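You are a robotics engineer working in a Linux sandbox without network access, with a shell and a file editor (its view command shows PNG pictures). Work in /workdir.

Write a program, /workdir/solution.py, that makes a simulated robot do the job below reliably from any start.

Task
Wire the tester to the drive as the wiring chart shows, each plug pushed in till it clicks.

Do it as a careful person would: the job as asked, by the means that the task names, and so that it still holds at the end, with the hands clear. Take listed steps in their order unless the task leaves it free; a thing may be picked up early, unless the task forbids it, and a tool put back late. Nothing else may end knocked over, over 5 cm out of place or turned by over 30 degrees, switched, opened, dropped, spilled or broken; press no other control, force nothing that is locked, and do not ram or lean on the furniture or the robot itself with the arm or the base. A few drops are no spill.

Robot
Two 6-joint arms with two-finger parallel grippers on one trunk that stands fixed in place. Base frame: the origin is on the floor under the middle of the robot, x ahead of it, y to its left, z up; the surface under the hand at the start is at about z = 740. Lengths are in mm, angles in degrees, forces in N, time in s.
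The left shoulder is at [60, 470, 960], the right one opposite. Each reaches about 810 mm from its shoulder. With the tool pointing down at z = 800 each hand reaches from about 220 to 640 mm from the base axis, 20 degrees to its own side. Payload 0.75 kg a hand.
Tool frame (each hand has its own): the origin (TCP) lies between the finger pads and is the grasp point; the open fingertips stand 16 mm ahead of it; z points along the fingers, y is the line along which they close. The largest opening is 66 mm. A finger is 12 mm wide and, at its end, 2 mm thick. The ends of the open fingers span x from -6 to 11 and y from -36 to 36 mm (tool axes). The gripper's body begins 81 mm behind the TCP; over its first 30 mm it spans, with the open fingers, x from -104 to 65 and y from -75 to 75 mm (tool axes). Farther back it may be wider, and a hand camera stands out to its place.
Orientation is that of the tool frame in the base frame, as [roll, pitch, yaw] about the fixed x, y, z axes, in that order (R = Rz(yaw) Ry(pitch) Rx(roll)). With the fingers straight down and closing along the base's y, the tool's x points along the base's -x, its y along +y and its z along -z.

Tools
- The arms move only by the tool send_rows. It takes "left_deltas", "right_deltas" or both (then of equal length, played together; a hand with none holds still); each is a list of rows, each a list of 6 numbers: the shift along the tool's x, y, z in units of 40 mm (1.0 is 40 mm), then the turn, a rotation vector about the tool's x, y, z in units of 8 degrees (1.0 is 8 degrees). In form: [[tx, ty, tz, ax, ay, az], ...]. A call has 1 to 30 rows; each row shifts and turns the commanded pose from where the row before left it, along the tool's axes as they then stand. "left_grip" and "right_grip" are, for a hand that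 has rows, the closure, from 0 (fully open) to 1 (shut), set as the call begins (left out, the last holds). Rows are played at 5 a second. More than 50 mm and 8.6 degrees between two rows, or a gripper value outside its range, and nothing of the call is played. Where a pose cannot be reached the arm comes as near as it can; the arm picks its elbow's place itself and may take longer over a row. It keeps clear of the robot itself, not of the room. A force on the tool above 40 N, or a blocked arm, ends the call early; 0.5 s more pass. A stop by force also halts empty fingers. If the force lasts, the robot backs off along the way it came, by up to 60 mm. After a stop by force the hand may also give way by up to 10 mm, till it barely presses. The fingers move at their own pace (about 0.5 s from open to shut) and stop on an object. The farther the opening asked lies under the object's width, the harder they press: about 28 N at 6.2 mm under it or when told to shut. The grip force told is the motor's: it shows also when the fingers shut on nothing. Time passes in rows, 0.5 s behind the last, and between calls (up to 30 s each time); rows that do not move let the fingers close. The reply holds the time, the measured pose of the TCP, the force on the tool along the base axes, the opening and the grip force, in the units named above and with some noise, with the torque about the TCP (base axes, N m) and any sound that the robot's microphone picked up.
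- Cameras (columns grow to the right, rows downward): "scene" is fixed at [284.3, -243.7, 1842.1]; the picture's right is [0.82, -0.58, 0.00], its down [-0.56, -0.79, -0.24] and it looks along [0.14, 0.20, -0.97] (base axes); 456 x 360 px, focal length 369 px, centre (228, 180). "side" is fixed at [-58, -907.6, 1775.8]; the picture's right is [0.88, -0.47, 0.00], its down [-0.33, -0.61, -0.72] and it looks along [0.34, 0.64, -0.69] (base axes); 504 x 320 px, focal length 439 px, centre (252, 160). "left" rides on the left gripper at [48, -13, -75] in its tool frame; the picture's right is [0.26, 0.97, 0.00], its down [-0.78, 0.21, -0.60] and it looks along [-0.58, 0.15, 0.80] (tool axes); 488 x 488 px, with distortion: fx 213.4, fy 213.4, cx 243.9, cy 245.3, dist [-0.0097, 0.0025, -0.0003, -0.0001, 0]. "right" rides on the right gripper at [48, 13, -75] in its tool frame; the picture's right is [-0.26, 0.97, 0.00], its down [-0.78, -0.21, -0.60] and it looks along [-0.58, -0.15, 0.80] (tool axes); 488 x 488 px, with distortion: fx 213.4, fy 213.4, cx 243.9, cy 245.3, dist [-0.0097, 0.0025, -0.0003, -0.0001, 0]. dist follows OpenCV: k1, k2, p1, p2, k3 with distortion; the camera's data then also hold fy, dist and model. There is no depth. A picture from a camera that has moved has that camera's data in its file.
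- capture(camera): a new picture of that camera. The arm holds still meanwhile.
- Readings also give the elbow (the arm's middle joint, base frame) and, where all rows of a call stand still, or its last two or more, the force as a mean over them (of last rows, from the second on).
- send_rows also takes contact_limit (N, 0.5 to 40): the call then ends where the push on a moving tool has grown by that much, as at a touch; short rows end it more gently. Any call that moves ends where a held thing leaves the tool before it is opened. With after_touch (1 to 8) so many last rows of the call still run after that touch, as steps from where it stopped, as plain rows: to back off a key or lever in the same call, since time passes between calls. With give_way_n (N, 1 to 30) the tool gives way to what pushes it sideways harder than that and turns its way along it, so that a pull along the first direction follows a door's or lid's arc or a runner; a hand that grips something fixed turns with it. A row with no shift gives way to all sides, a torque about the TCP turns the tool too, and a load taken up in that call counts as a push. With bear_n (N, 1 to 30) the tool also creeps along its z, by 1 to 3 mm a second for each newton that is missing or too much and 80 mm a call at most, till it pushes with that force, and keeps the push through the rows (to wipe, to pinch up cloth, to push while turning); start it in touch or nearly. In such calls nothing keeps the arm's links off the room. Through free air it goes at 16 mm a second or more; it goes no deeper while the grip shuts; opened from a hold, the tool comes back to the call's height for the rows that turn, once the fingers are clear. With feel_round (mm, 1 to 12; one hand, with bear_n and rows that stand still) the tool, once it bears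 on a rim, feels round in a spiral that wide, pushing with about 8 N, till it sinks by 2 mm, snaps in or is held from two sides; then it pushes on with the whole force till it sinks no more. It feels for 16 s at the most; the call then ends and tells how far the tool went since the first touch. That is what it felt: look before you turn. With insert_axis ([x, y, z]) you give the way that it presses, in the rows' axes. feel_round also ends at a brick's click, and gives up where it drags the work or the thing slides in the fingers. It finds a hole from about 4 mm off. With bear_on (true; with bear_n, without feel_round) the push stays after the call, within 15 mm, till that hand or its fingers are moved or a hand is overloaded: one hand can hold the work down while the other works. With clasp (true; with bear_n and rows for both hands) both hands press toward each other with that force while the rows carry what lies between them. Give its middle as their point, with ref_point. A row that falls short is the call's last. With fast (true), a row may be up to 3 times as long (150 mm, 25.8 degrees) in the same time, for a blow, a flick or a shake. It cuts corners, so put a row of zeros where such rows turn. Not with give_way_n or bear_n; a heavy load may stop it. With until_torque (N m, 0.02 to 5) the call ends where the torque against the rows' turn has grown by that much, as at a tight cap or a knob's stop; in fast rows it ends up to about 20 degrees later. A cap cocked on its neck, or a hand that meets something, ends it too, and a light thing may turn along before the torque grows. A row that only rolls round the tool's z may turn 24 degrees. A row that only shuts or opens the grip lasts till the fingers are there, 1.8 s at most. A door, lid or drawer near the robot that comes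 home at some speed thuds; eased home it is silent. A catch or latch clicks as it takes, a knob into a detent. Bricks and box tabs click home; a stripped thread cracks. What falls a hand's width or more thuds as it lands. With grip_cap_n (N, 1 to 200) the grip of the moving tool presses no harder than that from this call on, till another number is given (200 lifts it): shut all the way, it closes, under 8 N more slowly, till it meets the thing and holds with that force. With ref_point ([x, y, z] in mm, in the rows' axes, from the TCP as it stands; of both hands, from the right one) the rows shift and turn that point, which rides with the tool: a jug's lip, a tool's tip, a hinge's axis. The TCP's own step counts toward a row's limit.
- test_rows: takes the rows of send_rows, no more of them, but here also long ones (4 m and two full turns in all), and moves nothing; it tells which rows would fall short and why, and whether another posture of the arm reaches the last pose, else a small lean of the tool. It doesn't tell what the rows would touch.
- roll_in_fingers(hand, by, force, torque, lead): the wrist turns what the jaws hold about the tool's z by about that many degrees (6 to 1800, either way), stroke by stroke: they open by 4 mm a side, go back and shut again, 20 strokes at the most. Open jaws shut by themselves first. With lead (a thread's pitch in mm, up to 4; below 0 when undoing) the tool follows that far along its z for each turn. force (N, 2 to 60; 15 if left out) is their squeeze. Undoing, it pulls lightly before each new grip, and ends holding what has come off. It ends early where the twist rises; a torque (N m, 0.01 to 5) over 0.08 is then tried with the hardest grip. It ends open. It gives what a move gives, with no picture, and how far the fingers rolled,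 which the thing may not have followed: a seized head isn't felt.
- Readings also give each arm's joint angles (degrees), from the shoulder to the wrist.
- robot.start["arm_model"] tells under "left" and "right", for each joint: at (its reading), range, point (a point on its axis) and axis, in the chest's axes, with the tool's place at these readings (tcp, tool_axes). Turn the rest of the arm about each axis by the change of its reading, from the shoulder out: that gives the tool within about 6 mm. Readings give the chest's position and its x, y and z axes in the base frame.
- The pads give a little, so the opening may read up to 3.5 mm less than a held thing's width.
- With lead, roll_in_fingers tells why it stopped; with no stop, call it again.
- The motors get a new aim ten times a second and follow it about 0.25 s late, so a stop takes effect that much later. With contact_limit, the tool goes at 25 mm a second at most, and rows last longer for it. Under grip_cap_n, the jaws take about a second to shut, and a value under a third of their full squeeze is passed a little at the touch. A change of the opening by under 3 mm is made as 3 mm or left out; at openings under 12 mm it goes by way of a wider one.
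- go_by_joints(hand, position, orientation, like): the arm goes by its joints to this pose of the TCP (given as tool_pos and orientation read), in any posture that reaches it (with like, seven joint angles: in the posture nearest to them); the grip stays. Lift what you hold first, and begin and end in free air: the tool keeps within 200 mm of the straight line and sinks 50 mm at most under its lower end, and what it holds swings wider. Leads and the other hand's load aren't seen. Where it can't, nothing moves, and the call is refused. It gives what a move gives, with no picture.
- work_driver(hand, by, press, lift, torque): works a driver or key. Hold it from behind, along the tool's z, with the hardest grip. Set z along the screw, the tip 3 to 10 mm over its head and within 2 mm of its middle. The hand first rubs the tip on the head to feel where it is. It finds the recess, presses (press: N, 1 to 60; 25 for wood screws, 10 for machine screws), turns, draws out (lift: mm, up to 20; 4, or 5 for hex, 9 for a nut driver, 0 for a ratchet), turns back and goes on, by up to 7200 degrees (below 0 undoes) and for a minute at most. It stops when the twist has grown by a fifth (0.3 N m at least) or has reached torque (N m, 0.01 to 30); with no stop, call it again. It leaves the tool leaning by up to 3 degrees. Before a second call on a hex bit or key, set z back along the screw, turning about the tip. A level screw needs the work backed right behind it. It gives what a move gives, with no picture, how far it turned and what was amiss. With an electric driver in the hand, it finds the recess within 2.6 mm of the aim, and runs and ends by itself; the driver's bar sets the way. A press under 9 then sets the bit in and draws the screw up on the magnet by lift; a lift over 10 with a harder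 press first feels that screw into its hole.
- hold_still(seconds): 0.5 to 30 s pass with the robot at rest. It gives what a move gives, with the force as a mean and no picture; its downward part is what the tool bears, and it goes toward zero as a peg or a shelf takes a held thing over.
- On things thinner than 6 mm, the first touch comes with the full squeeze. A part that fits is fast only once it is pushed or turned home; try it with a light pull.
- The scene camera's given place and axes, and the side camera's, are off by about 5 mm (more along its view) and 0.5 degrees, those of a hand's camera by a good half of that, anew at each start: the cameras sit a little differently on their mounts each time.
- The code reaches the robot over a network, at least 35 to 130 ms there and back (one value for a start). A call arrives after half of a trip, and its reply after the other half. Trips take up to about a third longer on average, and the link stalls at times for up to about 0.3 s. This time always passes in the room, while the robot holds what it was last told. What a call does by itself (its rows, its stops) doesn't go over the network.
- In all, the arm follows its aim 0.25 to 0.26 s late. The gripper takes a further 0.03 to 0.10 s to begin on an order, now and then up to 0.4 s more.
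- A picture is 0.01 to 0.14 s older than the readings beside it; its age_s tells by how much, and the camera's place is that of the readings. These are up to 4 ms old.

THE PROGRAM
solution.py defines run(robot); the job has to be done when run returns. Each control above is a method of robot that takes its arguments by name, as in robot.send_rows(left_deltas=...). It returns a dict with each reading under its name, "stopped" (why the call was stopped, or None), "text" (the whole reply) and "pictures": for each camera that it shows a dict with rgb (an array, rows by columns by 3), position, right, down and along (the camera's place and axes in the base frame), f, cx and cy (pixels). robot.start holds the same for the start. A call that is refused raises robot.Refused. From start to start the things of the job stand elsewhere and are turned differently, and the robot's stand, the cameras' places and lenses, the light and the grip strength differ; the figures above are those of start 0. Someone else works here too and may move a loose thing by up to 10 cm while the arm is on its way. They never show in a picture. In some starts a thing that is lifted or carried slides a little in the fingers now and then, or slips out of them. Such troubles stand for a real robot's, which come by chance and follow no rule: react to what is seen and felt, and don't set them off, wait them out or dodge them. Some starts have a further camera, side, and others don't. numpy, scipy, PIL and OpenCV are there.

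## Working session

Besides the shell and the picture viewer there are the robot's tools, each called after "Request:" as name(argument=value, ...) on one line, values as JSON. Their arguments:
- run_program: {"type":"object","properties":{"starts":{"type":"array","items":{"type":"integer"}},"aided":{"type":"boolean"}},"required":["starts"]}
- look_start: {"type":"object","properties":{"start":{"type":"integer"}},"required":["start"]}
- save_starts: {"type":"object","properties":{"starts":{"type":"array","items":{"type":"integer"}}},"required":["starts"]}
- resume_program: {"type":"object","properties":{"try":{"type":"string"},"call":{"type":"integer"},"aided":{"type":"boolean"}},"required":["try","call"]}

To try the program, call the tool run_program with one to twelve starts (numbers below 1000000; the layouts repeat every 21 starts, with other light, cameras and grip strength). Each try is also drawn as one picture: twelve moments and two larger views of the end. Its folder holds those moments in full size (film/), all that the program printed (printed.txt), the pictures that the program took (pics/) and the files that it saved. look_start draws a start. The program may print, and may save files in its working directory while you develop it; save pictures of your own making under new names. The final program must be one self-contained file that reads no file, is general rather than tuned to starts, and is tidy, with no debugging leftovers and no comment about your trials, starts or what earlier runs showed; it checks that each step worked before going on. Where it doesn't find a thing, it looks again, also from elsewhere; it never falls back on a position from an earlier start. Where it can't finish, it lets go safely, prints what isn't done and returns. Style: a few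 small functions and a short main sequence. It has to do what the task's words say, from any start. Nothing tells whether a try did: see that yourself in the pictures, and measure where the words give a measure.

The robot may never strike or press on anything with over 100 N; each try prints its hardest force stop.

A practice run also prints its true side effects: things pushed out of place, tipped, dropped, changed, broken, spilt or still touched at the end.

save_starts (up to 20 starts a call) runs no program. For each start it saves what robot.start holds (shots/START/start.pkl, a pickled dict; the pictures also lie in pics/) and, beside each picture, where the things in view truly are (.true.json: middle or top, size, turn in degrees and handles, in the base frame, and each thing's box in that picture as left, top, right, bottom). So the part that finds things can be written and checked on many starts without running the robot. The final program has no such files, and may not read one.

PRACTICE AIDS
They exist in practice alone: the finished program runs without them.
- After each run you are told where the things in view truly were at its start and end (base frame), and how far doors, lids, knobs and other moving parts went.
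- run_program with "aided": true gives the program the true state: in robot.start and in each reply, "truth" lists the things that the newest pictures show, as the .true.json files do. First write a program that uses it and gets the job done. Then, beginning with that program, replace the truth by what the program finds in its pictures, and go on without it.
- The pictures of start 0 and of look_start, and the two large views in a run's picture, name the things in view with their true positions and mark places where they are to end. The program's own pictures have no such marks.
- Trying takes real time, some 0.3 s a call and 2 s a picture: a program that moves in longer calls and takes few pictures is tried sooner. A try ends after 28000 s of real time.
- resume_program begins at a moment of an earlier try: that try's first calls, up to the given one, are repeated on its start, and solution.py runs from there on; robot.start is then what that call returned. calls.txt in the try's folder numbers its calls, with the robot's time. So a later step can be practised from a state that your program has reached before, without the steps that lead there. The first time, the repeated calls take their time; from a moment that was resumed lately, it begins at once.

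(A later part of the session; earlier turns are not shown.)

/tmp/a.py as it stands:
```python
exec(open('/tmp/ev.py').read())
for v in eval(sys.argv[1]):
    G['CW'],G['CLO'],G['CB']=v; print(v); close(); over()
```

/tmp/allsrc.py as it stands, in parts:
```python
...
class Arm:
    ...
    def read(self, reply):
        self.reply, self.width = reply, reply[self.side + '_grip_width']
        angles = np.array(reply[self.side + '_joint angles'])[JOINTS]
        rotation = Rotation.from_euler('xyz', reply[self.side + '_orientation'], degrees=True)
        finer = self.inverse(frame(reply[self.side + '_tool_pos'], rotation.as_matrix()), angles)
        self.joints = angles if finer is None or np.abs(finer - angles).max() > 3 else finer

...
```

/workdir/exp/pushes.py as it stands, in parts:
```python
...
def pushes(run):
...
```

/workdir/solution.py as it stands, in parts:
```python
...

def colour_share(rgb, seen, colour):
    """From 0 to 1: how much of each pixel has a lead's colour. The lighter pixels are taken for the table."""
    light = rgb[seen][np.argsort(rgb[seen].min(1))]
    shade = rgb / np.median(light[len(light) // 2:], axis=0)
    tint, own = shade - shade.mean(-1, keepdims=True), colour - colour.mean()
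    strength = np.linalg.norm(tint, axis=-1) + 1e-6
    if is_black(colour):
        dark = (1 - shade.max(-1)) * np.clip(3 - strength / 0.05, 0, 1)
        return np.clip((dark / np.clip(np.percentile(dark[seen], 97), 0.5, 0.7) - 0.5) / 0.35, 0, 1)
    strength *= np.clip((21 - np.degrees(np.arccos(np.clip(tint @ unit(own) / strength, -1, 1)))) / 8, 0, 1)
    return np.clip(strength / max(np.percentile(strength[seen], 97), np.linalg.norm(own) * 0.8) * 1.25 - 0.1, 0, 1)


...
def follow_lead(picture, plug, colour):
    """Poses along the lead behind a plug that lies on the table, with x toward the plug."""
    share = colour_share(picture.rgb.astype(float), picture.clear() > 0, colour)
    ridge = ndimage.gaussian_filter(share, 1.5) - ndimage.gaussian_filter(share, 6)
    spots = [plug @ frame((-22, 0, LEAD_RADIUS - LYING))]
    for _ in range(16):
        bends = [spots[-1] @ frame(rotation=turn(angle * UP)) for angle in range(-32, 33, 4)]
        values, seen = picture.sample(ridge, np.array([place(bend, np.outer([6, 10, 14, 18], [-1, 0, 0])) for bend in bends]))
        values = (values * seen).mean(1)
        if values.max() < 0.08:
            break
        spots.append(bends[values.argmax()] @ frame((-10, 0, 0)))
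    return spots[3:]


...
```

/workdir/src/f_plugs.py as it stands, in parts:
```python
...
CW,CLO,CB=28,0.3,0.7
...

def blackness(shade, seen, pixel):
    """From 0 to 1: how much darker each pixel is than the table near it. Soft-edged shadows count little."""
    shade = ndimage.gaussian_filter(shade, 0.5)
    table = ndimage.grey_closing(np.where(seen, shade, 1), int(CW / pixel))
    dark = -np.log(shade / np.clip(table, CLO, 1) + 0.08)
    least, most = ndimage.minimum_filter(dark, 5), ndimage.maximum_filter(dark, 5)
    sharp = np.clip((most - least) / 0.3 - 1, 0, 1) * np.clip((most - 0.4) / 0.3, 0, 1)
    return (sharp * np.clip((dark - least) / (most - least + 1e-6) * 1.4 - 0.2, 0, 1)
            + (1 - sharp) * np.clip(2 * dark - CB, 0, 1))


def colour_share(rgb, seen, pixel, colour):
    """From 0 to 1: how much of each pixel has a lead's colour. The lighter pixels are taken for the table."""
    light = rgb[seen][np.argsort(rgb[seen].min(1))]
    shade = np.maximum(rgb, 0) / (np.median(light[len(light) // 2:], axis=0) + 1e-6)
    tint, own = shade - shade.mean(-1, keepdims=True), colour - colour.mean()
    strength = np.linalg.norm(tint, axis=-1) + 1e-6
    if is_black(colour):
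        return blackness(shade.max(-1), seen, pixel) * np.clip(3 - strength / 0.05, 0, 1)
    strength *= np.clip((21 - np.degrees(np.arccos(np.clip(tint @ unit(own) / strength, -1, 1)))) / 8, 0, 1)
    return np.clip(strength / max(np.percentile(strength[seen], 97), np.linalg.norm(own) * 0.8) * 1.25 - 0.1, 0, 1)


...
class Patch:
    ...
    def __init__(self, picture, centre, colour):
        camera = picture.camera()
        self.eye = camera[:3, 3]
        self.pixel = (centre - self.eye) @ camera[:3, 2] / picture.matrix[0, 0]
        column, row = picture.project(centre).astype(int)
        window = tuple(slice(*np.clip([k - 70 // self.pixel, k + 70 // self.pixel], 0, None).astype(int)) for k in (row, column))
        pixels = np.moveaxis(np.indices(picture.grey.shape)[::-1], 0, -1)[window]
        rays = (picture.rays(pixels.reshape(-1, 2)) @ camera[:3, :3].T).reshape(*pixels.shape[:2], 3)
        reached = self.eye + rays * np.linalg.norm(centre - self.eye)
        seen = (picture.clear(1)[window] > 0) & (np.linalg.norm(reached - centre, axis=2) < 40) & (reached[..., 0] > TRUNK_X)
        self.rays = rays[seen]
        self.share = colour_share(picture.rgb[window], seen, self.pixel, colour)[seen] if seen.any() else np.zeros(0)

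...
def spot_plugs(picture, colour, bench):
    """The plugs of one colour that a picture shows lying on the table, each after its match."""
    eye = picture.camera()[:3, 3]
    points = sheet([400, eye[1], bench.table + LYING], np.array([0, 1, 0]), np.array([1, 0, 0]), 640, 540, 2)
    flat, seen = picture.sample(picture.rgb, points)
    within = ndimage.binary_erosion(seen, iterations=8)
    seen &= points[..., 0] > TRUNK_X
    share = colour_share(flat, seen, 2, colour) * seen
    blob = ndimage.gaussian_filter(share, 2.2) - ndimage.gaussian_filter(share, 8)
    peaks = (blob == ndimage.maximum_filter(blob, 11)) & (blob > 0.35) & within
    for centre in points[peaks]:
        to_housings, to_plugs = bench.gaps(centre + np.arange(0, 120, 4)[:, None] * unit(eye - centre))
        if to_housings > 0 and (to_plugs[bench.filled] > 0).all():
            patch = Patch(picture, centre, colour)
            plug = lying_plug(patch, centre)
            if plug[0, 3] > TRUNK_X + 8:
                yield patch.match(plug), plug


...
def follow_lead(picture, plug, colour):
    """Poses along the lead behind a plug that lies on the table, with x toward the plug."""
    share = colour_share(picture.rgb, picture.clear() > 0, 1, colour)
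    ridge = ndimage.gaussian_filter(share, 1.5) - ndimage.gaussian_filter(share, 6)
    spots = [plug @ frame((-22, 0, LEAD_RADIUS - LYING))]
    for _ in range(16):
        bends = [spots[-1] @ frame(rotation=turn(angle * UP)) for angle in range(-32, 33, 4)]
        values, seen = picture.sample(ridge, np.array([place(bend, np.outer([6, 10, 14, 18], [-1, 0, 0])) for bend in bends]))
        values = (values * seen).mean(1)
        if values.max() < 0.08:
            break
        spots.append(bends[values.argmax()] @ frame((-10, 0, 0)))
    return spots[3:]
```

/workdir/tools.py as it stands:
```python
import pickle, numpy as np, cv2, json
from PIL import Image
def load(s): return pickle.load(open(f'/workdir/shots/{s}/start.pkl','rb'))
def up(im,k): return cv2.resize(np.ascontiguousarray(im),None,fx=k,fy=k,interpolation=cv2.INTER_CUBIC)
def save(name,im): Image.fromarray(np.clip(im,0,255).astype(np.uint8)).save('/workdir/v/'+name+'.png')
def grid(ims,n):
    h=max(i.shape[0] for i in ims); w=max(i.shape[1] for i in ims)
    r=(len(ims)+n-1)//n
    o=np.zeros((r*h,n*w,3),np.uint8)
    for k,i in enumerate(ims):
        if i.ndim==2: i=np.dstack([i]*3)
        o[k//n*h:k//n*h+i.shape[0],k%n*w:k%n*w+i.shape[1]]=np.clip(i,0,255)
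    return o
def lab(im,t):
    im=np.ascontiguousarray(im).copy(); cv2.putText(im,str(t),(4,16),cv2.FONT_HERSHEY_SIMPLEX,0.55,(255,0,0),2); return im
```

```bash
cd /workdir && python3 - <<'E'
p='src/f_plugs.py'; s=open(p).read()
s=s.replace('''def blackness(shade, seen, pixel):
    """From 0 to 1: how much darker each pixel is than the table near it. Soft-edged shadows count little."""
    shade = ndimage.gaussian_filter(shade, 0.5)
    table = ndimage.grey_closing(np.where(seen, shade, 1), int(CW / pixel))
    dark = -np.log(shade / np.clip(table, CLO, 1) + 0.08)
''','''def blackness(shade):
    """From 0 to 1: how dark each pixel is; at a sharp edge, between its two sides, so that shadows count little."""
    dark = ndimage.gaussian_filter(-np.log(shade + 0.08), 0.5)
''')
s=s.replace("def colour_share(rgb, seen, pixel, colour):","def colour_share(rgb, seen, colour):").replace("blackness(shade.max(-1), seen, pixel)","blackness(shade.max(-1))")
s=s.replace("seen, self.pixel, colour)","seen, colour)").replace("seen, 2, colour)","seen, colour)").replace("> 0, 1, colour)","> 0, colour)")
s=s.replace("(blob > 0.35)","(blob > CW)")
open(p,'w').write(s)
E
export OMP_NUM_THREADS=1; ./py /tmp/a.py '[(0.2,0,0.7),(0.2,0,1.0)]' > /tmp/o1 2>&1 & ./py /tmp/a.py '[(0.28,0,0.85),(0.35,0,1.0)]' > /tmp/o2 2>&1; wait; cat /tmp/o1 /tmp/o2
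```

```text
(0.2, 0, 0.7)
hover mean [ 6.45 -1.12  0.81  0.81  0.87  0.83] sd [0.89 1.24 0.06 0.12 0.05 0.06] min [ 5.12 -2.73  0.66  0.54  0.76  0.74]
   sight mean [-1.41  0.2  -0.37  0.34  0.88] sd [1.33 0.27 0.39 0.46 0.05] min [-3.98 -0.21 -1.12 -0.4   0.81] 12
  true [0.   0.   0.15 0.4  0.59 0.6  0.64 0.7  0.76 0.82 0.83 0.84 0.85 0.85] 0.9068343221131651
  false [(0.75, 195, -382), (0.71, 197, -353), (0.67, 212, 366), (0.65, 258, -213), (0.6, 251, -186), (0.6, 199, -411), (0.6, 171, -248), (0.57, 487, -222), (0.57, 215, 252), (0.54, 547, -221), (0.53, 243, -290), (0.53, 233, 291), (0.53, 171, -235), (0.52, 214, 347), (0.51, 207, -311), (0.5, 370, 179), (0.49, 241, -290), (0.49, 215, 345), (0.49, 207, -292), (0.49, 173, -267), (0.48, 244, 129), (0.48, 233, 10), (0.48, 219, 294), (0.48, 218, 315), (0.48, 215, 243), (0.48, 183, -125), (0.47, 308, -27), (0.47, 307, -28), (0.47, 303, 176), (0.47, 241, -290), (0.47, 233, 104), (0.47, 217, 337), (0.47, 217, 264), (0.46, 513, -150), (0.46, 382, 177), (0.46, 289, -47), (0.46, 264, 153), (0.46, 252, -111), (0.46, 238, -10), (0.46, 220, 326), (0.46, 219, 319), (0.46, 219, 301), (0.46, 219, 295), (0.46, 215, 227), (0.46, 210, -279), (0.46, 209, -267), (0.46, 209, -282), (0.45, 237, 258), (0.45, 237, -240), (0.45, 223, 172), (0.45, 219, 313), (0.45, 219, 287), (0.45, 217, 257), (0.45, 213, -252), (0.45, 210, -258), (0.45, 172, 51), (0.44, 368, 288), (0.44, 308, -25), (0.44, 305, -19), (0.44, 274, 167), (0.44, 255, -111), (0.44, 252, -3), (0.44, 251, -23), (0.44, 247, -71), (0.44, 243, -45), (0.44, 238, 265), (0.44, 221, 304), (0.44, 221, 198), (0.44, 220, 289), (0.44, 217, 268), (0.44, 217, 249), (0.44, 216, 234), (0.44, 216, 210), (0.44, 214, -86), (0.44, 213, -31), (0.44, 213, -252), (0.44, 212, 1), (0.44, 211, -54), (0.44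, 211, -252), (0.44, 209, -291), (0.43, 462, -43), (0.43, 387, 165), (0.43, 350, 176), (0.43, 320, 15), (0.43, 305, -18), (0.43, 286, -60), (0.43, 285, -61), (0.43, 283, -66), (0.43, 254, -141), (0.43, 251, -42), (0.43, 251, -74), (0.43, 243, 33), (0.43, 238, 282), (0.43, 235, 103), (0.43, 227, 156), (0.43, 227, 147), (0.43, 222, -115), (0.43, 219, 283), (0.43, 218, 196), (0.43, 217, 203), (0.43, 217, -182), (0.43, 216, -217), (0.43, 215, 218), (0.43, 215, 8), (0.43, 215, -228), (0.43, 214, 22), (0.43, 214, -31), (0.43, 214, -233), (0.43, 213, -15), (0.43, 213, -42), (0.43, 213, -73), (0.43, 213, -76), (0.43, 212, 8), (0.43, 211, -54), (0.43, 210, -108), (0.43, 209, 24), (0.43, 209, 19), (0.43, 209, -278), (0.43, 193, 282), (0.42, 468, -49), (0.42, 361, 173), (0.42, 324, 179), (0.42, 320, 7), (0.42, 288, -57), (0.42, 255, -173), (0.42, 252, 8), (0.42, 252, -33), (0.42, 245, 27), (0.42, 239, 271), (0.42, 238, 271), (0.42, 238, 261), (0.42, 238, 238), (0.42, 237, -6), (0.42, 237, -213), (0.42, 233, 109), (0.42, 224, 173), (0.42, 223, 58), (0.42, 223, -132), (0.42, 222, 191), (0.42, 222, -134), (0.42, 220, -150), (0.42, 218, -98), (0.42, 218, -153), (0.42, 217, 222), (0.42, 217, 207), (0.42, 217, 191), (0.42, 217, -8), (0.42, 216, 218), (0.42, 216, 216), (0.42, 216, 214), (0.42, 216, 10), (0.42, 216, -4), (0.42, 216, -96), (0.42, 216, -176), (0.42, 215, -215), (0.42, 214, 26), (0.42, 214, -30), (0.42, 214, -203), (0.42, 214, -204), (0.42, 213, 9), (0.42, 213, 4), (0.42, 213, 2), (0.42, 213, -20), (0.42, 213, -76), (0.42, 212, 20), (0.42, 212, -27), (0.42, 212, -43), (0.42, 211, 0), (0.42, 211, -42), (0.42, 211, -261), (0.42, 210, -35), (0.42, 209, 284), (0.42, 208, -101), (0.42, 205, -144), (0.42, 204, -183), (0.42, 203, -129), (0.42, 203, -148), (0.42, 203, -174), (0.41, 366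, 257), (0.41, 349, 199), (0.41, 349, 178), (0.41, 324, 1), (0.41, 324, 1), (0.41, 294, 175), (0.41, 289, -47), (0.41, 258, -72), (0.41, 257, -117), (0.41, 256, -106), (0.41, 255, -81), (0.41, 254, -116), (0.41, 254, -130), (0.41, 254, -168), (0.41, 244, -55), (0.41, 242, -421), (0.41, 241, -35), (0.41, 241, -448), (0.41, 240, -93), (0.41, 240, -377), (0.41, 239, 256), (0.41, 238, 269), (0.41, 238, -85), (0.41, 237, -234), (0.41, 236, 95), (0.41, 236, -236), (0.41, 235, 86), (0.41, 234, 274), (0.41, 234, 121), (0.41, 233, 260), (0.41, 232, 271), (0.41, 232, 264), (0.41, 232, 263), (0.41, 232, 244), (0.41, 232, 129), (0.41, 228, 230), (0.41, 225, 183), (0.41, 222, -118), (0.41, 222, -125), (0.41, 221, 202), (0.41, 220, 187), (0.41, 218, 208), (0.41, 218, -152), (0.41, 218, -178), (0.41, 217, 197), (0.41, 217, -71), (0.41, 217, -151), (0.41, 216, 189), (0.41, 216, 185), (0.41, 216, 4), (0.41, 216, -11), (0.41, 215, 182), (0.41, 215, -39), (0.41, 215, -68), (0.41, 215, -82), (0.41, 215, -184), (0.41, 214, 68), (0.41, 214, 2), (0.41, 214, -22), (0.41, 214, -74), (0.41, 213, 12), (0.41, 213, -45), (0.41, 213, -94), (0.41, 213, -101), (0.41, 212, 160), (0.41, 212, 22), (0.41, 212, -46), (0.41, 212, -47), (0.41, 212, -51), (0.41, 212, -60), (0.41, 212, -84), (0.41, 211, 148), (0.41, 211, 44), (0.41, 211, -31), (0.41, 210, 10), (0.41, 210, -31), (0.41, 209, 148), (0.41, 209, 46), (0.41, 209, 42), (0.41, 209, 5), (0.41, 209, -9), (0.41, 208, 58), (0.41, 208, -19), (0.41, 208, -108), (0.41, 208, -131), (0.41, 207, 108), (0.41, 206, -133), (0.41, 205, -119), (0.41, 205, -138), (0.41, 203, -170), (0.41, 202, -185), (0.41, 201, 89), (0.41, 193, 311), (0.41, 192, -154), (0.4, 363, 256), (0.4, 343, 153), (0.4, 341, 122), (0.4, 340, 119), (0.4, 285, -57), (0.4, 256, -165), (0.4, 255, -163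), (0.4, 252, -62), (0.4, 252, -80), (0.4, 252, -87), (0.4, 252, -176), (0.4, 250, -95), (0.4, 246, -60), (0.4, 246, -61), (0.4, 245, -49), (0.4, 242, -423), (0.4, 241, -401), (0.4, 240, 43), (0.4, 240, -450), (0.4, 240, -462), (0.4, 239, 250), (0.4, 239, 236), (0.4, 239, -27), (0.4, 239, -84), (0.4, 239, -451), (0.4, 239, -474), (0.4, 239, -482), (0.4, 236, 60), (0.4, 233, 269), (0.4, 231, 247), (0.4, 231, 243), (0.4, 227, 144), (0.4, 221, 193), (0.4, 218, 184), (0.4, 218, -30), (0.4, 217, -84), (0.4, 216, 0), (0.4, 216, -16), (0.4, 214, 143), (0.4, 214, 135), (0.4, 214, 25), (0.4, 214, -49), (0.4, 214, -94), (0.4, 212, 126), (0.4, 212, 11), (0.4, 212, -58), (0.4, 212, -74), (0.4, 212, -103), (0.4, 211, -41), (0.4, 211, -122), (0.4, 210, 149), (0.4, 210, 144), (0.4, 206, 111), (0.4, 206, -111), (0.4, 205, 95), (0.4, 204, -127)]
(0.2, 0, 1.0)
hover mean [ 6.1  -1.02  0.82  0.81  0.79  0.76] sd [1.26 1.24 0.04 0.1  0.09 0.11] min [ 3.38 -2.13  0.76  0.62  0.61  0.62]
   sight mean [-1.39  0.2  -0.36  0.34  0.83] sd [1.33 0.27 0.4  0.46 0.06] min [-3.98 -0.2  -1.12 -0.41  0.77] 12
  true [0.   0.6  0.63 0.65 0.65 0.67 0.68 0.69 0.72 0.73 0.73 0.75 0.78 0.79] 0.8456244251396112
  false [(0.8, 196, -382), (0.7, 235, 311), (0.68, 183, 20), (0.66, 197, -354), (0.63, 196, 285), (0.63, 171, 210), (0.63, 171, 196), (0.62, 550, -316), (0.61, 235, 306), (0.61, 171, 329), (0.61, 171, 320), (0.6, 251, -186), (0.6, 171, 216), (0.59, 171, 338), (0.59, 171, 251), (0.58, 552, -316), (0.56, 215, 250), (0.56, 172, 266), (0.55, 172, 242), (0.54, 176, -149), (0.53, 199, -412), (0.52, 173, -311), (0.51, 233, 289), (0.51, 172, 249), (0.5, 546, -113), (0.49, 370, 179), (0.49, 244, -297), (0.49, 217, 338), (0.49, 208, -287), (0.49, 190, -385), (0.49, 177, -96), (0.48, 547, -310), (0.48, 303, 176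), (0.48, 244, 129), (0.48, 233, 10), (0.48, 217, 322), (0.48, 215, 341), (0.48, 215, 247), (0.48, 180, -128), (0.47, 547, -279), (0.47, 308, -27), (0.47, 307, -28), (0.47, 233, 104), (0.47, 219, 295), (0.47, 217, 337), (0.47, 178, -90), (0.46, 548, -317), (0.46, 252, -111), (0.46, 238, -11), (0.46, 219, 328), (0.46, 219, 313), (0.46, 219, 301), (0.46, 219, 295), (0.46, 217, 265), (0.46, 215, 220), (0.46, 210, -281), (0.46, 209, -268), (0.46, 209, -282), (0.46, 186, -170), (0.46, 175, -217), (0.45, 381, 177), (0.45, 289, -47), (0.45, 237, 258), (0.45, 237, -240), (0.45, 223, 172), (0.45, 219, 287), (0.45, 217, 257), (0.45, 214, -246), (0.45, 213, -252), (0.45, 210, -258), (0.45, 193, -233), (0.45, 177, 38), (0.44, 308, -25), (0.44, 305, -19), (0.44, 274, 167), (0.44, 255, -111), (0.44, 252, -3), (0.44, 251, -23), (0.44, 247, -71), (0.44, 243, -45), (0.44, 238, 265), (0.44, 235, 103), (0.44, 221, 304), (0.44, 220, 289), (0.44, 217, 268), (0.44, 217, 249), (0.44, 216, 210), (0.44, 214, -86), (0.44, 213, -31), (0.44, 213, -252), (0.44, 212, 1), (0.44, 211, -54), (0.44, 209, -272), (0.44, 209, -291), (0.44, 193, 268), (0.44, 193, 209), (0.44, 172, 341), (0.43, 510, -150), (0.43, 387, 165), (0.43, 349, 176), (0.43, 344, 181), (0.43, 320, 15), (0.43, 305, -18), (0.43, 286, -60), (0.43, 285, -61), (0.43, 283, -66), (0.43, 254, -141), (0.43, 251, -42), (0.43, 251, -74), (0.43, 243, 33), (0.43, 238, 282), (0.43, 227, 156), (0.43, 227, 147), (0.43, 222, -115), (0.43, 219, 283), (0.43, 219, 205), (0.43, 218, 196), (0.43, 217, 215), (0.43, 217, 203), (0.43, 217, -182), (0.43, 216, 233), (0.43, 216, 216), (0.43, 216, -217), (0.43, 215, 212), (0.43, 215, 9), (0.43, 215, -228), (0.43, 214, 22), (0.43, 214, -31), (0.43, 214, -91), (0.43, 214, -233), (0.43, 213, -15), (0.43, 213, -42), (0.43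, 213, -76), (0.43, 212, 8), (0.43, 211, -54), (0.43, 210, -108), (0.43, 209, 24), (0.43, 209, 19), (0.43, 209, -278), (0.43, 173, 320), (0.42, 362, 173), (0.42, 324, 179), (0.42, 320, 7), (0.42, 288, -57), (0.42, 255, -173), (0.42, 252, 8), (0.42, 252, -33), (0.42, 245, 27), (0.42, 239, 271), (0.42, 238, 271), (0.42, 238, 261), (0.42, 238, 238), (0.42, 237, 256), (0.42, 237, -6), (0.42, 237, -213), (0.42, 233, 109), (0.42, 224, 173), (0.42, 223, 58), (0.42, 223, -132), (0.42, 222, 191), (0.42, 222, -134), (0.42, 220, -150), (0.42, 219, 209), (0.42, 218, -153), (0.42, 217, 224), (0.42, 217, 207), (0.42, 217, 191), (0.42, 217, -8), (0.42, 217, -94), (0.42, 216, 214), (0.42, 216, 214), (0.42, 216, 10), (0.42, 216, -176), (0.42, 215, -2), (0.42, 215, -215), (0.42, 214, 26), (0.42, 214, 9), (0.42, 214, -28), (0.42, 214, -203), (0.42, 214, -204), (0.42, 213, 4), (0.42, 213, -20), (0.42, 213, -75), (0.42, 213, -76), (0.42, 212, 21), (0.42, 212, 20), (0.42, 212, 14), (0.42, 212, 4), (0.42, 212, -27), (0.42, 212, -43), (0.42, 211, 0), (0.42, 211, -42), (0.42, 211, -49), (0.42, 211, -261), (0.42, 210, -35), (0.42, 208, -101), (0.42, 206, -147), (0.42, 205, -144), (0.42, 203, -148), (0.42, 203, -174), (0.42, 202, -189), (0.41, 467, -50), (0.41, 366, 257), (0.41, 349, 199), (0.41, 349, 178), (0.41, 324, 1), (0.41, 324, 1), (0.41, 294, 175), (0.41, 289, -47), (0.41, 258, -72), (0.41, 257, -117), (0.41, 257, -228), (0.41, 256, -106), (0.41, 255, -81), (0.41, 254, -116), (0.41, 254, -130), (0.41, 254, -168), (0.41, 244, -55), (0.41, 242, -421), (0.41, 241, -35), (0.41, 241, -448), (0.41, 240, -93), (0.41, 240, -377), (0.41, 239, 256), (0.41, 238, 269), (0.41, 238, -85), (0.41, 237, -234), (0.41, 236, 95), (0.41, 236, -236), (0.41, 235, 87), (0.41, 234, 274), (0.41, 234, 121), (0.41, 233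, 260), (0.41, 232, 271), (0.41, 232, 263), (0.41, 232, 244), (0.41, 232, 129), (0.41, 228, 230), (0.41, 225, 183), (0.41, 222, -118), (0.41, 222, -125), (0.41, 220, 187), (0.41, 218, -152), (0.41, 218, -178), (0.41, 217, 197), (0.41, 217, -71), (0.41, 217, -151), (0.41, 216, 188), (0.41, 216, 4), (0.41, 216, -11), (0.41, 215, 182), (0.41, 215, 169), (0.41, 215, -39), (0.41, 215, -68), (0.41, 215, -82), (0.41, 215, -184), (0.41, 214, 68), (0.41, 214, 4), (0.41, 214, -22), (0.41, 214, -75), (0.41, 213, 12), (0.41, 213, -45), (0.41, 213, -94), (0.41, 213, -101), (0.41, 212, 22), (0.41, 212, -46), (0.41, 212, -47), (0.41, 212, -60), (0.41, 212, -84), (0.41, 211, 147), (0.41, 211, 48), (0.41, 211, -31), (0.41, 210, 10), (0.41, 210, -31), (0.41, 209, 148), (0.41, 209, 46), (0.41, 209, 44), (0.41, 209, 5), (0.41, 209, -9), (0.41, 208, 58), (0.41, 208, -19), (0.41, 208, -108), (0.41, 208, -131), (0.41, 207, 108), (0.41, 204, -138), (0.41, 203, -129), (0.41, 203, -140), (0.41, 203, -173), (0.41, 202, -185), (0.41, 192, -154), (0.41, 189, -162), (0.4, 363, 256), (0.4, 343, 153), (0.4, 341, 122), (0.4, 340, 119), (0.4, 285, -57), (0.4, 256, -165), (0.4, 255, -163), (0.4, 252, -62), (0.4, 252, -80), (0.4, 252, -87), (0.4, 252, -176), (0.4, 250, -95), (0.4, 246, -60), (0.4, 246, -61), (0.4, 245, -49), (0.4, 241, -401), (0.4, 240, 43), (0.4, 240, -450), (0.4, 240, -462), (0.4, 239, 250), (0.4, 239, 236), (0.4, 239, -27), (0.4, 239, -84), (0.4, 239, -451), (0.4, 239, -474), (0.4, 239, -483), (0.4, 236, 60), (0.4, 234, 269), (0.4, 232, 264), (0.4, 231, 247), (0.4, 231, 243), (0.4, 227, 144), (0.4, 221, 193), (0.4, 218, 184), (0.4, 218, -30), (0.4, 217, -84), (0.4, 216, 0), (0.4, 216, -16), (0.4, 214, 143), (0.4, 214, 135), (0.4, 214, 25), (0.4, 214, -51), (0.4, 214, -94), (0.4, 212, 126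), (0.4, 212, 11), (0.4, 212, -58), (0.4, 212, -74), (0.4, 212, -103), (0.4, 211, -41), (0.4, 211, -122), (0.4, 210, 149), (0.4, 210, 144), (0.4, 206, 111), (0.4, 206, -111), (0.4, 205, 95), (0.4, 204, -127), (0.4, 203, -149)]
(0.28, 0, 0.85)
hover mean [ 6.21 -1.11  0.82  0.82  0.84  0.8 ] sd [1.11 1.18 0.03 0.1  0.07 0.08] min [ 4.25 -2.19  0.74  0.59  0.69  0.69]
   sight mean [-1.4   0.2  -0.37  0.34  0.86] sd [1.33 0.27 0.39 0.46 0.05] min [-3.98 -0.2  -1.11 -0.4   0.79] 12
  true [0.   0.51 0.6  0.63 0.63 0.63 0.68 0.7  0.74 0.76 0.78 0.79 0.83 0.83] 0.8804838234823449
  false [(0.78, 195, -382), (0.69, 197, -353), (0.64, 171, 327), (0.62, 547, -115), (0.61, 549, -309), (0.61, 173, -237), (0.6, 251, -186), (0.58, 194, 282), (0.57, 215, 251), (0.57, 182, 24), (0.56, 199, -411), (0.54, 180, -127), (0.51, 189, -385), (0.49, 217, 338), (0.49, 214, 344), (0.49, 208, -287), (0.48, 486, -224), (0.48, 244, 129), (0.48, 233, 10), (0.48, 219, 295), (0.48, 218, 315), (0.47, 308, -27), (0.47, 307, -28), (0.47, 244, -294), (0.47, 233, 104), (0.47, 217, 337), (0.46, 252, -111), (0.46, 237, -10), (0.46, 219, 328), (0.46, 219, 320), (0.46, 219, 301), (0.46, 219, 295), (0.46, 216, 261), (0.46, 215, 220), (0.46, 210, -279), (0.46, 209, -268), (0.46, 209, -282), (0.45, 381, 177), (0.45, 289, -47), (0.45, 237, 258), (0.45, 237, -240), (0.45, 223, 172), (0.45, 219, 313), (0.45, 217, 257), (0.45, 213, -252), (0.45, 210, -258), (0.45, 177, -147), (0.44, 512, -150), (0.44, 308, -25), (0.44, 305, -19), (0.44, 274, 167), (0.44, 255, -111), (0.44, 252, -3), (0.44, 251, -23), (0.44, 247, -71), (0.44, 243, -45), (0.44, 238, 265), (0.44, 235, 103), (0.44, 221, 304), (0.44, 220, 289), (0.44, 219, 286), (0.44, 217, 268), (0.44, 217, 249), (0.44, 216, 210), (0.44, 214, -86), (0.44, 213, -31), (0.44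, 213, -252), (0.44, 212, 1), (0.44, 211, -54), (0.44, 209, -272), (0.44, 209, -291), (0.43, 387, 165), (0.43, 349, 176), (0.43, 320, 15), (0.43, 305, -18), (0.43, 286, -60), (0.43, 285, -61), (0.43, 283, -66), (0.43, 254, -141), (0.43, 251, -42), (0.43, 251, -74), (0.43, 243, 33), (0.43, 238, 282), (0.43, 227, 156), (0.43, 227, 147), (0.43, 222, -115), (0.43, 219, 283), (0.43, 219, 205), (0.43, 218, 196), (0.43, 217, 203), (0.43, 217, -182), (0.43, 216, 233), (0.43, 216, 216), (0.43, 216, -217), (0.43, 215, 239), (0.43, 215, 8), (0.43, 215, -228), (0.43, 214, 22), (0.43, 214, -31), (0.43, 214, -233), (0.43, 213, -15), (0.43, 213, -42), (0.43, 213, -73), (0.43, 213, -76), (0.43, 212, 8), (0.43, 211, -54), (0.43, 210, -108), (0.43, 209, 24), (0.43, 209, 19), (0.43, 209, -278), (0.43, 208, 286), (0.42, 361, 173), (0.42, 324, 179), (0.42, 320, 7), (0.42, 288, -57), (0.42, 255, -173), (0.42, 252, 8), (0.42, 252, -33), (0.42, 245, 27), (0.42, 239, 271), (0.42, 238, 261), (0.42, 238, 238), (0.42, 237, -6), (0.42, 237, -213), (0.42, 233, 109), (0.42, 224, 173), (0.42, 223, 58), (0.42, 223, -132), (0.42, 222, 191), (0.42, 222, -134), (0.42, 220, -150), (0.42, 219, 209), (0.42, 218, -153), (0.42, 217, 224), (0.42, 217, 207), (0.42, 217, 191), (0.42, 217, -8), (0.42, 217, -94), (0.42, 216, 214), (0.42, 216, 214), (0.42, 216, 10), (0.42, 216, -96), (0.42, 216, -176), (0.42, 215, -2), (0.42, 215, -215), (0.42, 214, 26), (0.42, 214, -30), (0.42, 214, -203), (0.42, 214, -204), (0.42, 213, 4), (0.42, 213, -20), (0.42, 213, -76), (0.42, 212, 20), (0.42, 212, 4), (0.42, 212, -43), (0.42, 211, 0), (0.42, 211, -42), (0.42, 211, -261), (0.42, 208, -101), (0.42, 206, -147), (0.42, 205, -144), (0.42, 204, -183), (0.42, 203, -148), (0.41, 366, 257), (0.41, 324, 1), (0.41, 324, 1), (0.41, 294,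 175), (0.41, 289, -47), (0.41, 258, -72), (0.41, 257, -117), (0.41, 256, -106), (0.41, 255, -81), (0.41, 254, -116), (0.41, 254, -130), (0.41, 254, -168), (0.41, 244, -55), (0.41, 242, -421), (0.41, 241, -35), (0.41, 240, -93), (0.41, 239, 256), (0.41, 238, -85), (0.41, 237, -234), (0.41, 236, -236), (0.41, 235, 80), (0.41, 234, 274), (0.41, 234, 121), (0.41, 233, 260), (0.41, 232, 244), (0.41, 232, 129), (0.41, 225, 183), (0.41, 222, -118), (0.41, 222, -125), (0.41, 218, 208), (0.41, 218, -178), (0.41, 217, 197), (0.41, 217, -71), (0.41, 216, 4), (0.41, 215, -39), (0.41, 215, -82), (0.41, 214, 68), (0.41, 214, 4), (0.41, 214, -22), (0.41, 214, -74), (0.41, 213, 12), (0.41, 213, -45), (0.41, 213, -94), (0.41, 213, -101), (0.41, 212, -47), (0.41, 212, -60), (0.41, 212, -84), (0.41, 211, -31), (0.41, 210, -31), (0.41, 208, -108), (0.41, 208, -131), (0.41, 205, -119), (0.41, 204, -138), (0.41, 203, -129), (0.41, 203, -140), (0.41, 201, 88), (0.4, 476, -221), (0.4, 468, -49), (0.4, 363, 256), (0.4, 285, -57), (0.4, 256, -165), (0.4, 255, -163), (0.4, 252, -87), (0.4, 252, -176), (0.4, 245, -49), (0.4, 242, -423), (0.4, 241, -401), (0.4, 240, 43), (0.4, 240, -450), (0.4, 240, -462), (0.4, 240, -483), (0.4, 239, 250), (0.4, 239, 236), (0.4, 239, -27), (0.4, 236, 60), (0.4, 232, 264), (0.4, 231, 247), (0.4, 227, 144), (0.4, 221, 193), (0.4, 218, -30), (0.4, 217, -84), (0.4, 216, 0), (0.4, 216, -16), (0.4, 214, 143), (0.4, 214, 135), (0.4, 214, 25), (0.4, 214, -51), (0.4, 214, -94), (0.4, 212, 126), (0.4, 212, 11), (0.4, 212, -58), (0.4, 212, -103), (0.4, 211, -41), (0.4, 211, -122)]
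(0.35, 0, 1.0)
hover mean [ 6.1  -1.02  0.82  0.81  0.79  0.76] sd [1.26 1.24 0.04 0.1  0.09 0.11] min [ 3.38 -2.13  0.76  0.62  0.61  0.62]
   sight mean [-1.39  0.2  -0.36  0.34  0.83] sd [1.33 0.27 0.4  0.46 0.06] min [-3.98 -0.2  -1.12 -0.41  0.77] 12
  true [0.   0.32 0.6  0.63 0.65 0.65 0.67 0.69 0.72 0.73 0.73 0.75 0.78 0.79] 0.8456244251396112
  false [(0.8, 196, -382), (0.7, 235, 311), (0.68, 183, 20), (0.66, 197, -354), (0.63, 196, 285), (0.63, 171, 210), (0.63, 171, 196), (0.62, 550, -316), (0.61, 235, 306), (0.61, 171, 329), (0.61, 171, 320), (0.6, 171, 216), (0.59, 171, 338), (0.59, 171, 251), (0.58, 552, -316), (0.56, 172, 266), (0.55, 172, 242), (0.54, 176, -149), (0.53, 199, -412), (0.52, 173, -311), (0.51, 172, 249), (0.49, 244, -297), (0.49, 190, -385), (0.49, 177, -96), (0.48, 180, -128), (0.47, 547, -279), (0.47, 178, -90), (0.46, 175, -217), (0.45, 177, 38), (0.44, 193, 268), (0.44, 193, 209), (0.44, 172, 341), (0.43, 286, -60), (0.43, 173, 320), (0.4, 232, 264)]
```

```bash
cd /workdir && sed -i '/^CW,CLO,CB/d; s/2 \* dark - CB/2 * dark - 0.85/; s/blob > CW/blob > 0.3/' src/f_plugs.py && cat exp/pushes.py && grep -h "   push" runs/021_start*/trace.txt | awk 'NR%2==0' | cut -c1-170 | head -50; grep -c "mouth None" runs/021_start*/trace.txt
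```

```text
from off import *
def pushes(run):
    arms,pics,D,b=full(run); out=[]
    for n in D['notes']:
        if n[1]=='job': job=Job(*n[2])
        if n[1] in('touch','push'):
            arm=arms[job.taking[0]=='right']; f,j,H,aim=n[2:]
            if n[1]=='touch' and f==16: cur=dict(run=run,job=job,touch=[],push=[],ok=False,H=H,call=n[0]); out.append(cur)
            P=arm.pose(j)@H; t=(place(P,(TIP,0,0))-aim[:3,3]); ax=P[:3,0]; r=D['log'][n[0]-1][2]
            F=r.get(arm.side+'_mean force',r[arm.side+'_ft_force'])
            cur[n[1]].append([f,*t,np.degrees(ax[1]),np.degrees(ax[2]),*F,r[arm.side+'_grip_width']])
            if 'snap' in r['text']: cur['ok']=True
    return out
if __name__=='__main__':
    A=[p for r in sys.argv[1:] for p in pushes(r)]
    pickle.dump([{**p,'job':tuple(p['job'])} for p in A],open('/tmp/pushes.pkl','wb'))
   push True 4:2.0 6:4.0 8:5.3 10:6.3 12:10.0 [10.   0.5 -0.7] [-20.2  -4.    2.8]
   push True 4:2.6 6:4.5 8:5.6 10:6.2 12:7.0 14:10.9 [10.9  0.7 -0.6] [-22.7   8.7   1.9]
   push True 4:2.7 6:4.6 8:5.6 10:6.7 12:7.2 14:10.9 [10.9  0.6 -0.8] [-21.5   3.8   0.7]
   push True 4:3.0 6:3.5 8:4.6 10:6.1 12:7.1 14:7.6 16:8.3 18:12.0 [12.   1.7  1.8] [-24.3   6.8   1.1]
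   push False 4:-0.9 6:-0.9 8:-0.8 [-0.8  1.  -3.9] [-21.2  -8.2   1.9]
   push False 4:-1.0 6:-1.1 8:-1.0 [-1.   2.6 -1.5] [-18.7  -5.8   2.1]
   push True 4:2.8 6:4.9 8:5.9 10:6.7 12:7.4 14:11.0 [11.   0.7  0.3] [-20.9   5.7   1.3]
   push True 4:2.5 6:3.7 8:5.9 10:7.2 12:7.7 14:8.1 16:11.8 [11.8 -0.3  0.2] [-20.4   0.6  -0.2]
   push True 4:4.3 6:5.5 8:6.0 10:6.4 12:6.7 14:7.3 16:11.3 [11.3 -0.2  0.3] [-19.1  -0.7  -0.6]
   push False 4:-1.0 6:-0.7 8:-0.5 [-0.5  2.3 -1.1] [-19.6 -11.6   4.4]
   push False 4:0.7 6:1.2 8:1.5 [1.5 1.6 0.7] [-16.6  -8.8   4.5]
   push False 4:1.4 6:1.7 8:1.9 [ 1.9  1.8 -0.5] [-16.3  -7.2   4.5]
   push False 4:2.9 6:3.0 8:3.1 10:3.2 12:31.3 [ 31.3 -26.5   4.4] [-12.3  -5.5   2.8]
   push True 4:1.2 6:2.9 8:4.8 10:5.2 12:5.9 14:6.3 16:10.7 [10.7  0.1  0.4] [-25.8   9.7   0.7]
   push False 4:0.1 6:0.3 8:0.3 [ 0.3  0.4 -2.9] [-13.8  -0.7   5.5]
   push False 4:-0.0 6:-0.0 8:-0.0 [-0.   0.8 -1.6] [-15.3  -1.8   4.8]
   push True 4:1.9 6:2.7 8:4.3 10:4.8 12:5.4 14:6.2 16:10.5 [10.5  0.4 -0. ] [-20.7  -7.1   0.2]
   push False 4:3.2 6:4.4 8:4.7 10:4.8 12:5.8 14:5.9 16:6.2 18:7.6 20:27.8 [27.8  5.  10.5] [-22.7   5.1   2.8]
   push True 4:2.5 6:4.1 8:4.8 10:5.6 12:6.1 14:10.0 [10.   0.8 -0.3] [-24.2  12.5   2.2]
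   push True 4:2.2 6:3.3 8:3.8 10:5.6 12:6.4 14:7.1 16:7.4 18:11.8 [11.8  0.5  1.3] [-23.8  -3.6   0.5]
   push False 4:-0.9 6:-1.0 8:-0.9 [-0.9 -1.6 -1.2] [-8.8 -2.7  3.6]
   push False 4:-1.2 6:-0.9 8:-0.8 [-0.8 -1.4 -3. ] [-17.5   9.4   4.3]
   push True 4:2.7 6:3.3 8:5.1 10:6.2 12:6.6 14:7.2 16:11.4 [11.4  1.2 -0.4] [-21.6   5.5   1.2]
   push False 4:-1.5 6:-1.4 8:-1.3 [-1.3 -2.  -1.6] [-15.8   3.    4.6]
   push False 4:3.5 6:4.3 8:4.6 10:4.9 12:5.0 14:5.4 16:5.8 [ 5.8  0.8 -4.3] [-28.5  -8.3   5.1]
   push True 4:2.3 6:4.5 8:5.3 10:5.9 12:6.3 14:10.7 [10.7 -0.8  0.1] [-21.8   7.6   1.7]
   push True 4:3.9 6:4.9 8:5.5 10:6.0 12:6.5 14:10.8 [10.8 -1.1 -0.2] [-24.9  10.8   2.1]
   push True 4:2.7 6:4.4 8:5.1 10:5.6 12:6.3 14:10.4 [10.4 -0.6  0.1] [-20.9   4.7   2.5]
   push True 4:2.1 6:4.3 8:5.4 10:6.4 12:6.9 14:10.7 [10.7  1.  -0.7] [-21.2  -3.    4.5]
   push False 4:-1.3 6:-1.3 [-1.3 -3.  -3.4] [-6.7 -2.8  3.4]
   push False 4:2.4 6:3.5 8:4.6 10:4.8 12:5.1 14:5.3 16:5.3 [ 5.3 -1.6 -3.8] [-23.4   6.    4.2]
   push False 4:1.6 6:3.0 8:4.2 10:4.9 12:5.1 14:5.3 16:5.6 18:5.9 20:6.4 22:6.9 24:8.3 [ 8.3 -3.9 -1.2] [-28.6   6.6   1.7]
   push False 4:-1.2 [-1.2 -3.  -3.7] [-1.6 -5.3  1.8]
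   push True 4:1.5 6:3.3 8:3.9 10:4.9 12:5.4 14:5.7 16:9.5 [ 9.5 -1.   0.4] [-27.3   9.3   1.8]
   push True 4:3.1 6:5.5 8:6.4 10:7.7 12:11.5 [11.5  0.1 -1. ] [-20.2  -2.    2.5]
   push True 4:2.0 6:3.8 8:4.7 10:5.7 12:6.1 14:10.2 [10.2 -0.6  1. ] [-16.2   2.7  -0.2]
   push True 4:3.3 6:3.6 8:4.7 10:6.2 12:6.6 14:7.1 16:10.7 [10.7 -0.5  1.3] [-21.5  -1.7  -1.1]
   push True 4:2.1 6:3.1 8:5.1 10:6.3 12:6.8 14:11.0 [11.  -0.6 -0.1] [-21.5   6.8   0.5]
   push False 4:1.0 6:1.0 8:1.0 [ 1.   0.2 -1.1] [-13.6  -1.9   4.5]
   push False 4:0.7 6:0.7 8:0.7 [ 0.7  2.  -1.7] [-15.8  -1.7   4.8]
   push True 4:3.0 6:4.8 8:5.5 10:5.9 12:7.1 14:11.0 [11.  -0.7 -0.2] [-20.4   6.1   2.5]
   push True 4:2.0 6:4.2 8:5.2 10:5.7 12:6.4 14:10.4 [10.4 -0.7  0.1] [-21.9   6.5   1.5]
   push True 4:2.0 6:4.0 8:5.2 10:5.7 12:6.5 14:6.8 16:7.1 18:9.0 20:9.5 22:12.4 [12.4 -0.9 -2.6] [-34.    6.8   6.1]
   push True 4:1.2 6:2.7 8:3.2 10:3.5 12:3.7 14:4.0 16:4.3 18:4.5 20:5.4 22:8.1 24:16.9 [16.9 -1.5  2.3] [-31.1   5.3   2.5]
   push True 4:3.1 6:4.9 8:5.8 10:6.8 12:7.7 14:8.4 16:12.4 [12.4 -0.8  1. ] [-21.2  -3.9  -0. ]
   push True 4:2.3 6:3.1 8:5.7 10:6.4 12:6.6 14:7.2 16:11.1 [11.1 -1.2  1. ] [-21.2  -4.1   1.2]
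runs/021_start0/trace.txt:0
runs/021_start1/trace.txt:1
runs/021_start16/trace.txt:2
runs/021_start19/trace.txt:8
runs/021_start6/trace.txt:0
runs/021_start9/trace.txt:0
```

```bash
cd /workdir && cat > /tmp/a.py <<'E'
from off import *
sys.path.insert(0,'exp'); from pushes import pushes
np.set_printoptions(precision=1)
A=[p for s in (0,1,6,9,16,19) for p in pushes(f'021_start{s}')]
pickle.dump([{**p,'job':tuple(p['job'])} for p in A],open('/tmp/pushes.pkl','wb'))
for p in A:
    P=np.array(p['push']); T=np.array(p['touch'])
    if len(P)>=8 or (not p['ok'] and len(P)>4):
        print(p['run'][9:],p['job'].seating,'s%d'%p['job'].socket,p['ok'],'hz%.1f'%p['H'][2,3],'\n  d',P[:,1],'\n  y',T[-1,2].round(1),P[:,2],'\n  z',T[-1,3].round(1),P[:,3],'pitch',P[[0,-2],5])
ok=[np.array(p['push'])[:4] for p in A if p['ok'] and len(p['push'])>4]
print(np.mean(ok,0)[:,:6],np.std(ok,0)[:,:6])
E
OMP_NUM_THREADS=1 ./py /tmp/a.py | cut -c1-130 | head -90
```

```text
0 ('left', 13, 0) s0 False hz9.1 
  d [ 3.9  5.4  6.   6.2  6.3  6.5  7.5  7.8  9.2 11.  13.2] 
  y 0.2 [ 0.3  0.2 -0.  -0.   0.1  0.1 -0.1  0.1  0.4  0.4 -0.2] 
  z 0.5 [ 0.6  0.3 -0.9 -1.3 -1.5 -2.4 -3.  -3.3 -3.6 -3.5 -3.1] pitch [0.2 0.3]
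0 ('left', 20, -12) s4 True hz11.2 
  d [ 3.   3.5  4.6  6.1  7.1  7.6  8.3 12. ] 
  y 0.2 [0.6 0.7 0.7 0.7 1.  1.1 1.1 1.7] 
  z 0.1 [0.2 0.2 0.1 0.6 0.5 0.5 0.4 1.8] pitch [0.1 0.3]
1 ('right', 20, 0) s3 False hz23.2 
  d [ 2.9  3.   3.1  3.2 31.3] 
  y -0.5 [ -0.6  -0.5  -0.5  -0.2 -26.5] 
  z 0.5 [0.3 0.  0.1 0.1 4.4] pitch [0.1 0.1]
1 ('left', 13, -12) s1 False hz14.9 
  d [-0.6  2.9  4.7  5.9  6.2  6.6  7.   7.2  7.4  7.4] 
  y -0.3 [-0.8 -0.1 -0.2 -0.2 -0.4 -0.6 -0.8 -0.8 -0.9 -0.3] 
  z -1.0 [-1.9 -1.7 -1.6 -2.2 -2.3 -2.8 -3.  -3.2 -3.3 -3. ] pitch [-0.4 -0.1]
1 ('left', 28, -36) s4 True hz11.5 
  d [ 1.5  2.1  4.   4.5  4.8  5.8  6.1  6.5 10.5] 
  y -0.2 [-0.2 -0.   0.2  0.3  0.   0.3  0.3 -0.   1. ] 
  z -0.7 [-0.7 -0.8 -0.6 -0.8 -0.7 -0.5 -0.6 -0.7  0.6] pitch [ 0.1 -0.1]
9 ('left', 13, 0) s0 True hz10.5 
  d [ 2.   4.   5.2  5.7  6.5  6.8  7.1  9.   9.5 12.4] 
  y 0.5 [ 0.2  0.3 -0.2 -0.4 -0.2 -0.6 -0.7 -0.6 -0.7 -0.9] 
  z 0.6 [ 0.8  0.7 -0.1 -0.4 -1.1 -2.  -2.5 -2.4 -2.7 -2.6] pitch [ 0.1 -0.1]
9 ('left', 13, 0) s2 True hz14.7 
  d [ 1.2  2.7  3.2  3.5  3.7  4.   4.3  4.5  5.4  8.1 16.9] 
  y -1.1 [-1.2 -1.2 -1.1 -1.2 -1.3 -1.6 -1.7 -1.6 -1.4 -1.6 -1.5] 
  z 0.2 [ 0.   0.1 -0.2 -0.3 -0.6 -0.6 -0.8 -1.1 -1.3 -1.5  2.3] pitch [-0.   0.3]
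16 ('left', 13, 0) s1 False hz16.2 
  d [ 3.2  4.4  4.7  4.8  5.8  5.9  6.2  7.6 27.8] 
  y -0.3 [-0.1  0.3  0.4  0.4  0.4  0.5  0.7  0.7  5. ] 
  z 0.2 [ 0.3 -0.4 -0.8 -0.8 -1.  -1.1 -1.2 -1.2 10.5] pitch [0.1 0.1]
16 ('right', 13, 0) s6 True hz10.2 
  d [ 2.2  3.3  3.8  5.6  6.4  7.1  7.4 11.8] 
  y 0.3 [0.4 0.2 0.4 0.5 0.7 0.7 0.7 0.5] 
  z -0.5 [-0.6 -0.5 -0.5  0.1 -0.1  0.2  0.1  1.3] pitch [0.2 0.2]
16 ('right', 20, 0) s5 False hz13.1 
  d [3.5 4.3 4.6 4.9 5.  5.4 5.8] 
  y 0.3 [0.3 0.5 0.5 0.6 0.6 0.6 0.8] 
  z -1.2 [-0.9 -1.6 -2.1 -2.8 -3.2 -3.8 -4.3] pitch [ 0.2 -0.1]
19 ('left', 13, 0) s2 False hz13.8 
  d [1.8 3.9 4.5 5.3 5.7 5.9 7.2 9.4] 
  y -0.5 [-0.7 -0.7 -0.8 -1.4 -1.5 -1.7 -1.6 -1.7] 
  z 0.4 [ 0.5  0.3  0.5 -1.  -2.1 -2.3 -3.1 -4. ] pitch [-0.2 -0.3]
19 ('left', 13, 0) s2 False hz13.0 
  d [2.4 3.5 4.6 4.8 5.1 5.3 5.3] 
  y -0.6 [-0.5 -0.7 -0.8 -1.  -1.2 -1.4 -1.6] 
  z 0.1 [-0.6 -1.6 -2.3 -2.9 -3.2 -3.5 -3.8] pitch [-0.1 -0.3]
19 ('left', 13, 0) s2 False hz11.8 
  d [1.6 3.  4.2 4.9 5.1 5.3 5.6 5.9 6.4 6.9 8.3] 
  y -1.8 [-2.4 -2.4 -2.8 -2.7 -2.8 -2.9 -3.3 -3.5 -3.6 -3.7 -3.9] 
  z -0.6 [-1.2 -1.2 -0.9 -1.  -1.1 -1.1 -1.1 -1.  -1.2 -1.3 -1.2] pitch [ 0. -0.]
[[ 4.   2.5  0.  -0.2 -0.   0. ]
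 [ 6.   4.1  0.  -0.2 -0.   0.1]
 [ 8.   5.2  0.  -0.3 -0.1  0. ]
 [10.   6.  -0.  -0.3 -0.1 -0. ]] [[0.  0.8 0.5 0.4 0.6 0.1]
 [0.  0.8 0.5 0.5 0.6 0.1]
 [0.  0.7 0.6 0.4 0.6 0.2]
 [0.  0.7 0.6 0.5 0.6 0.2]]
```

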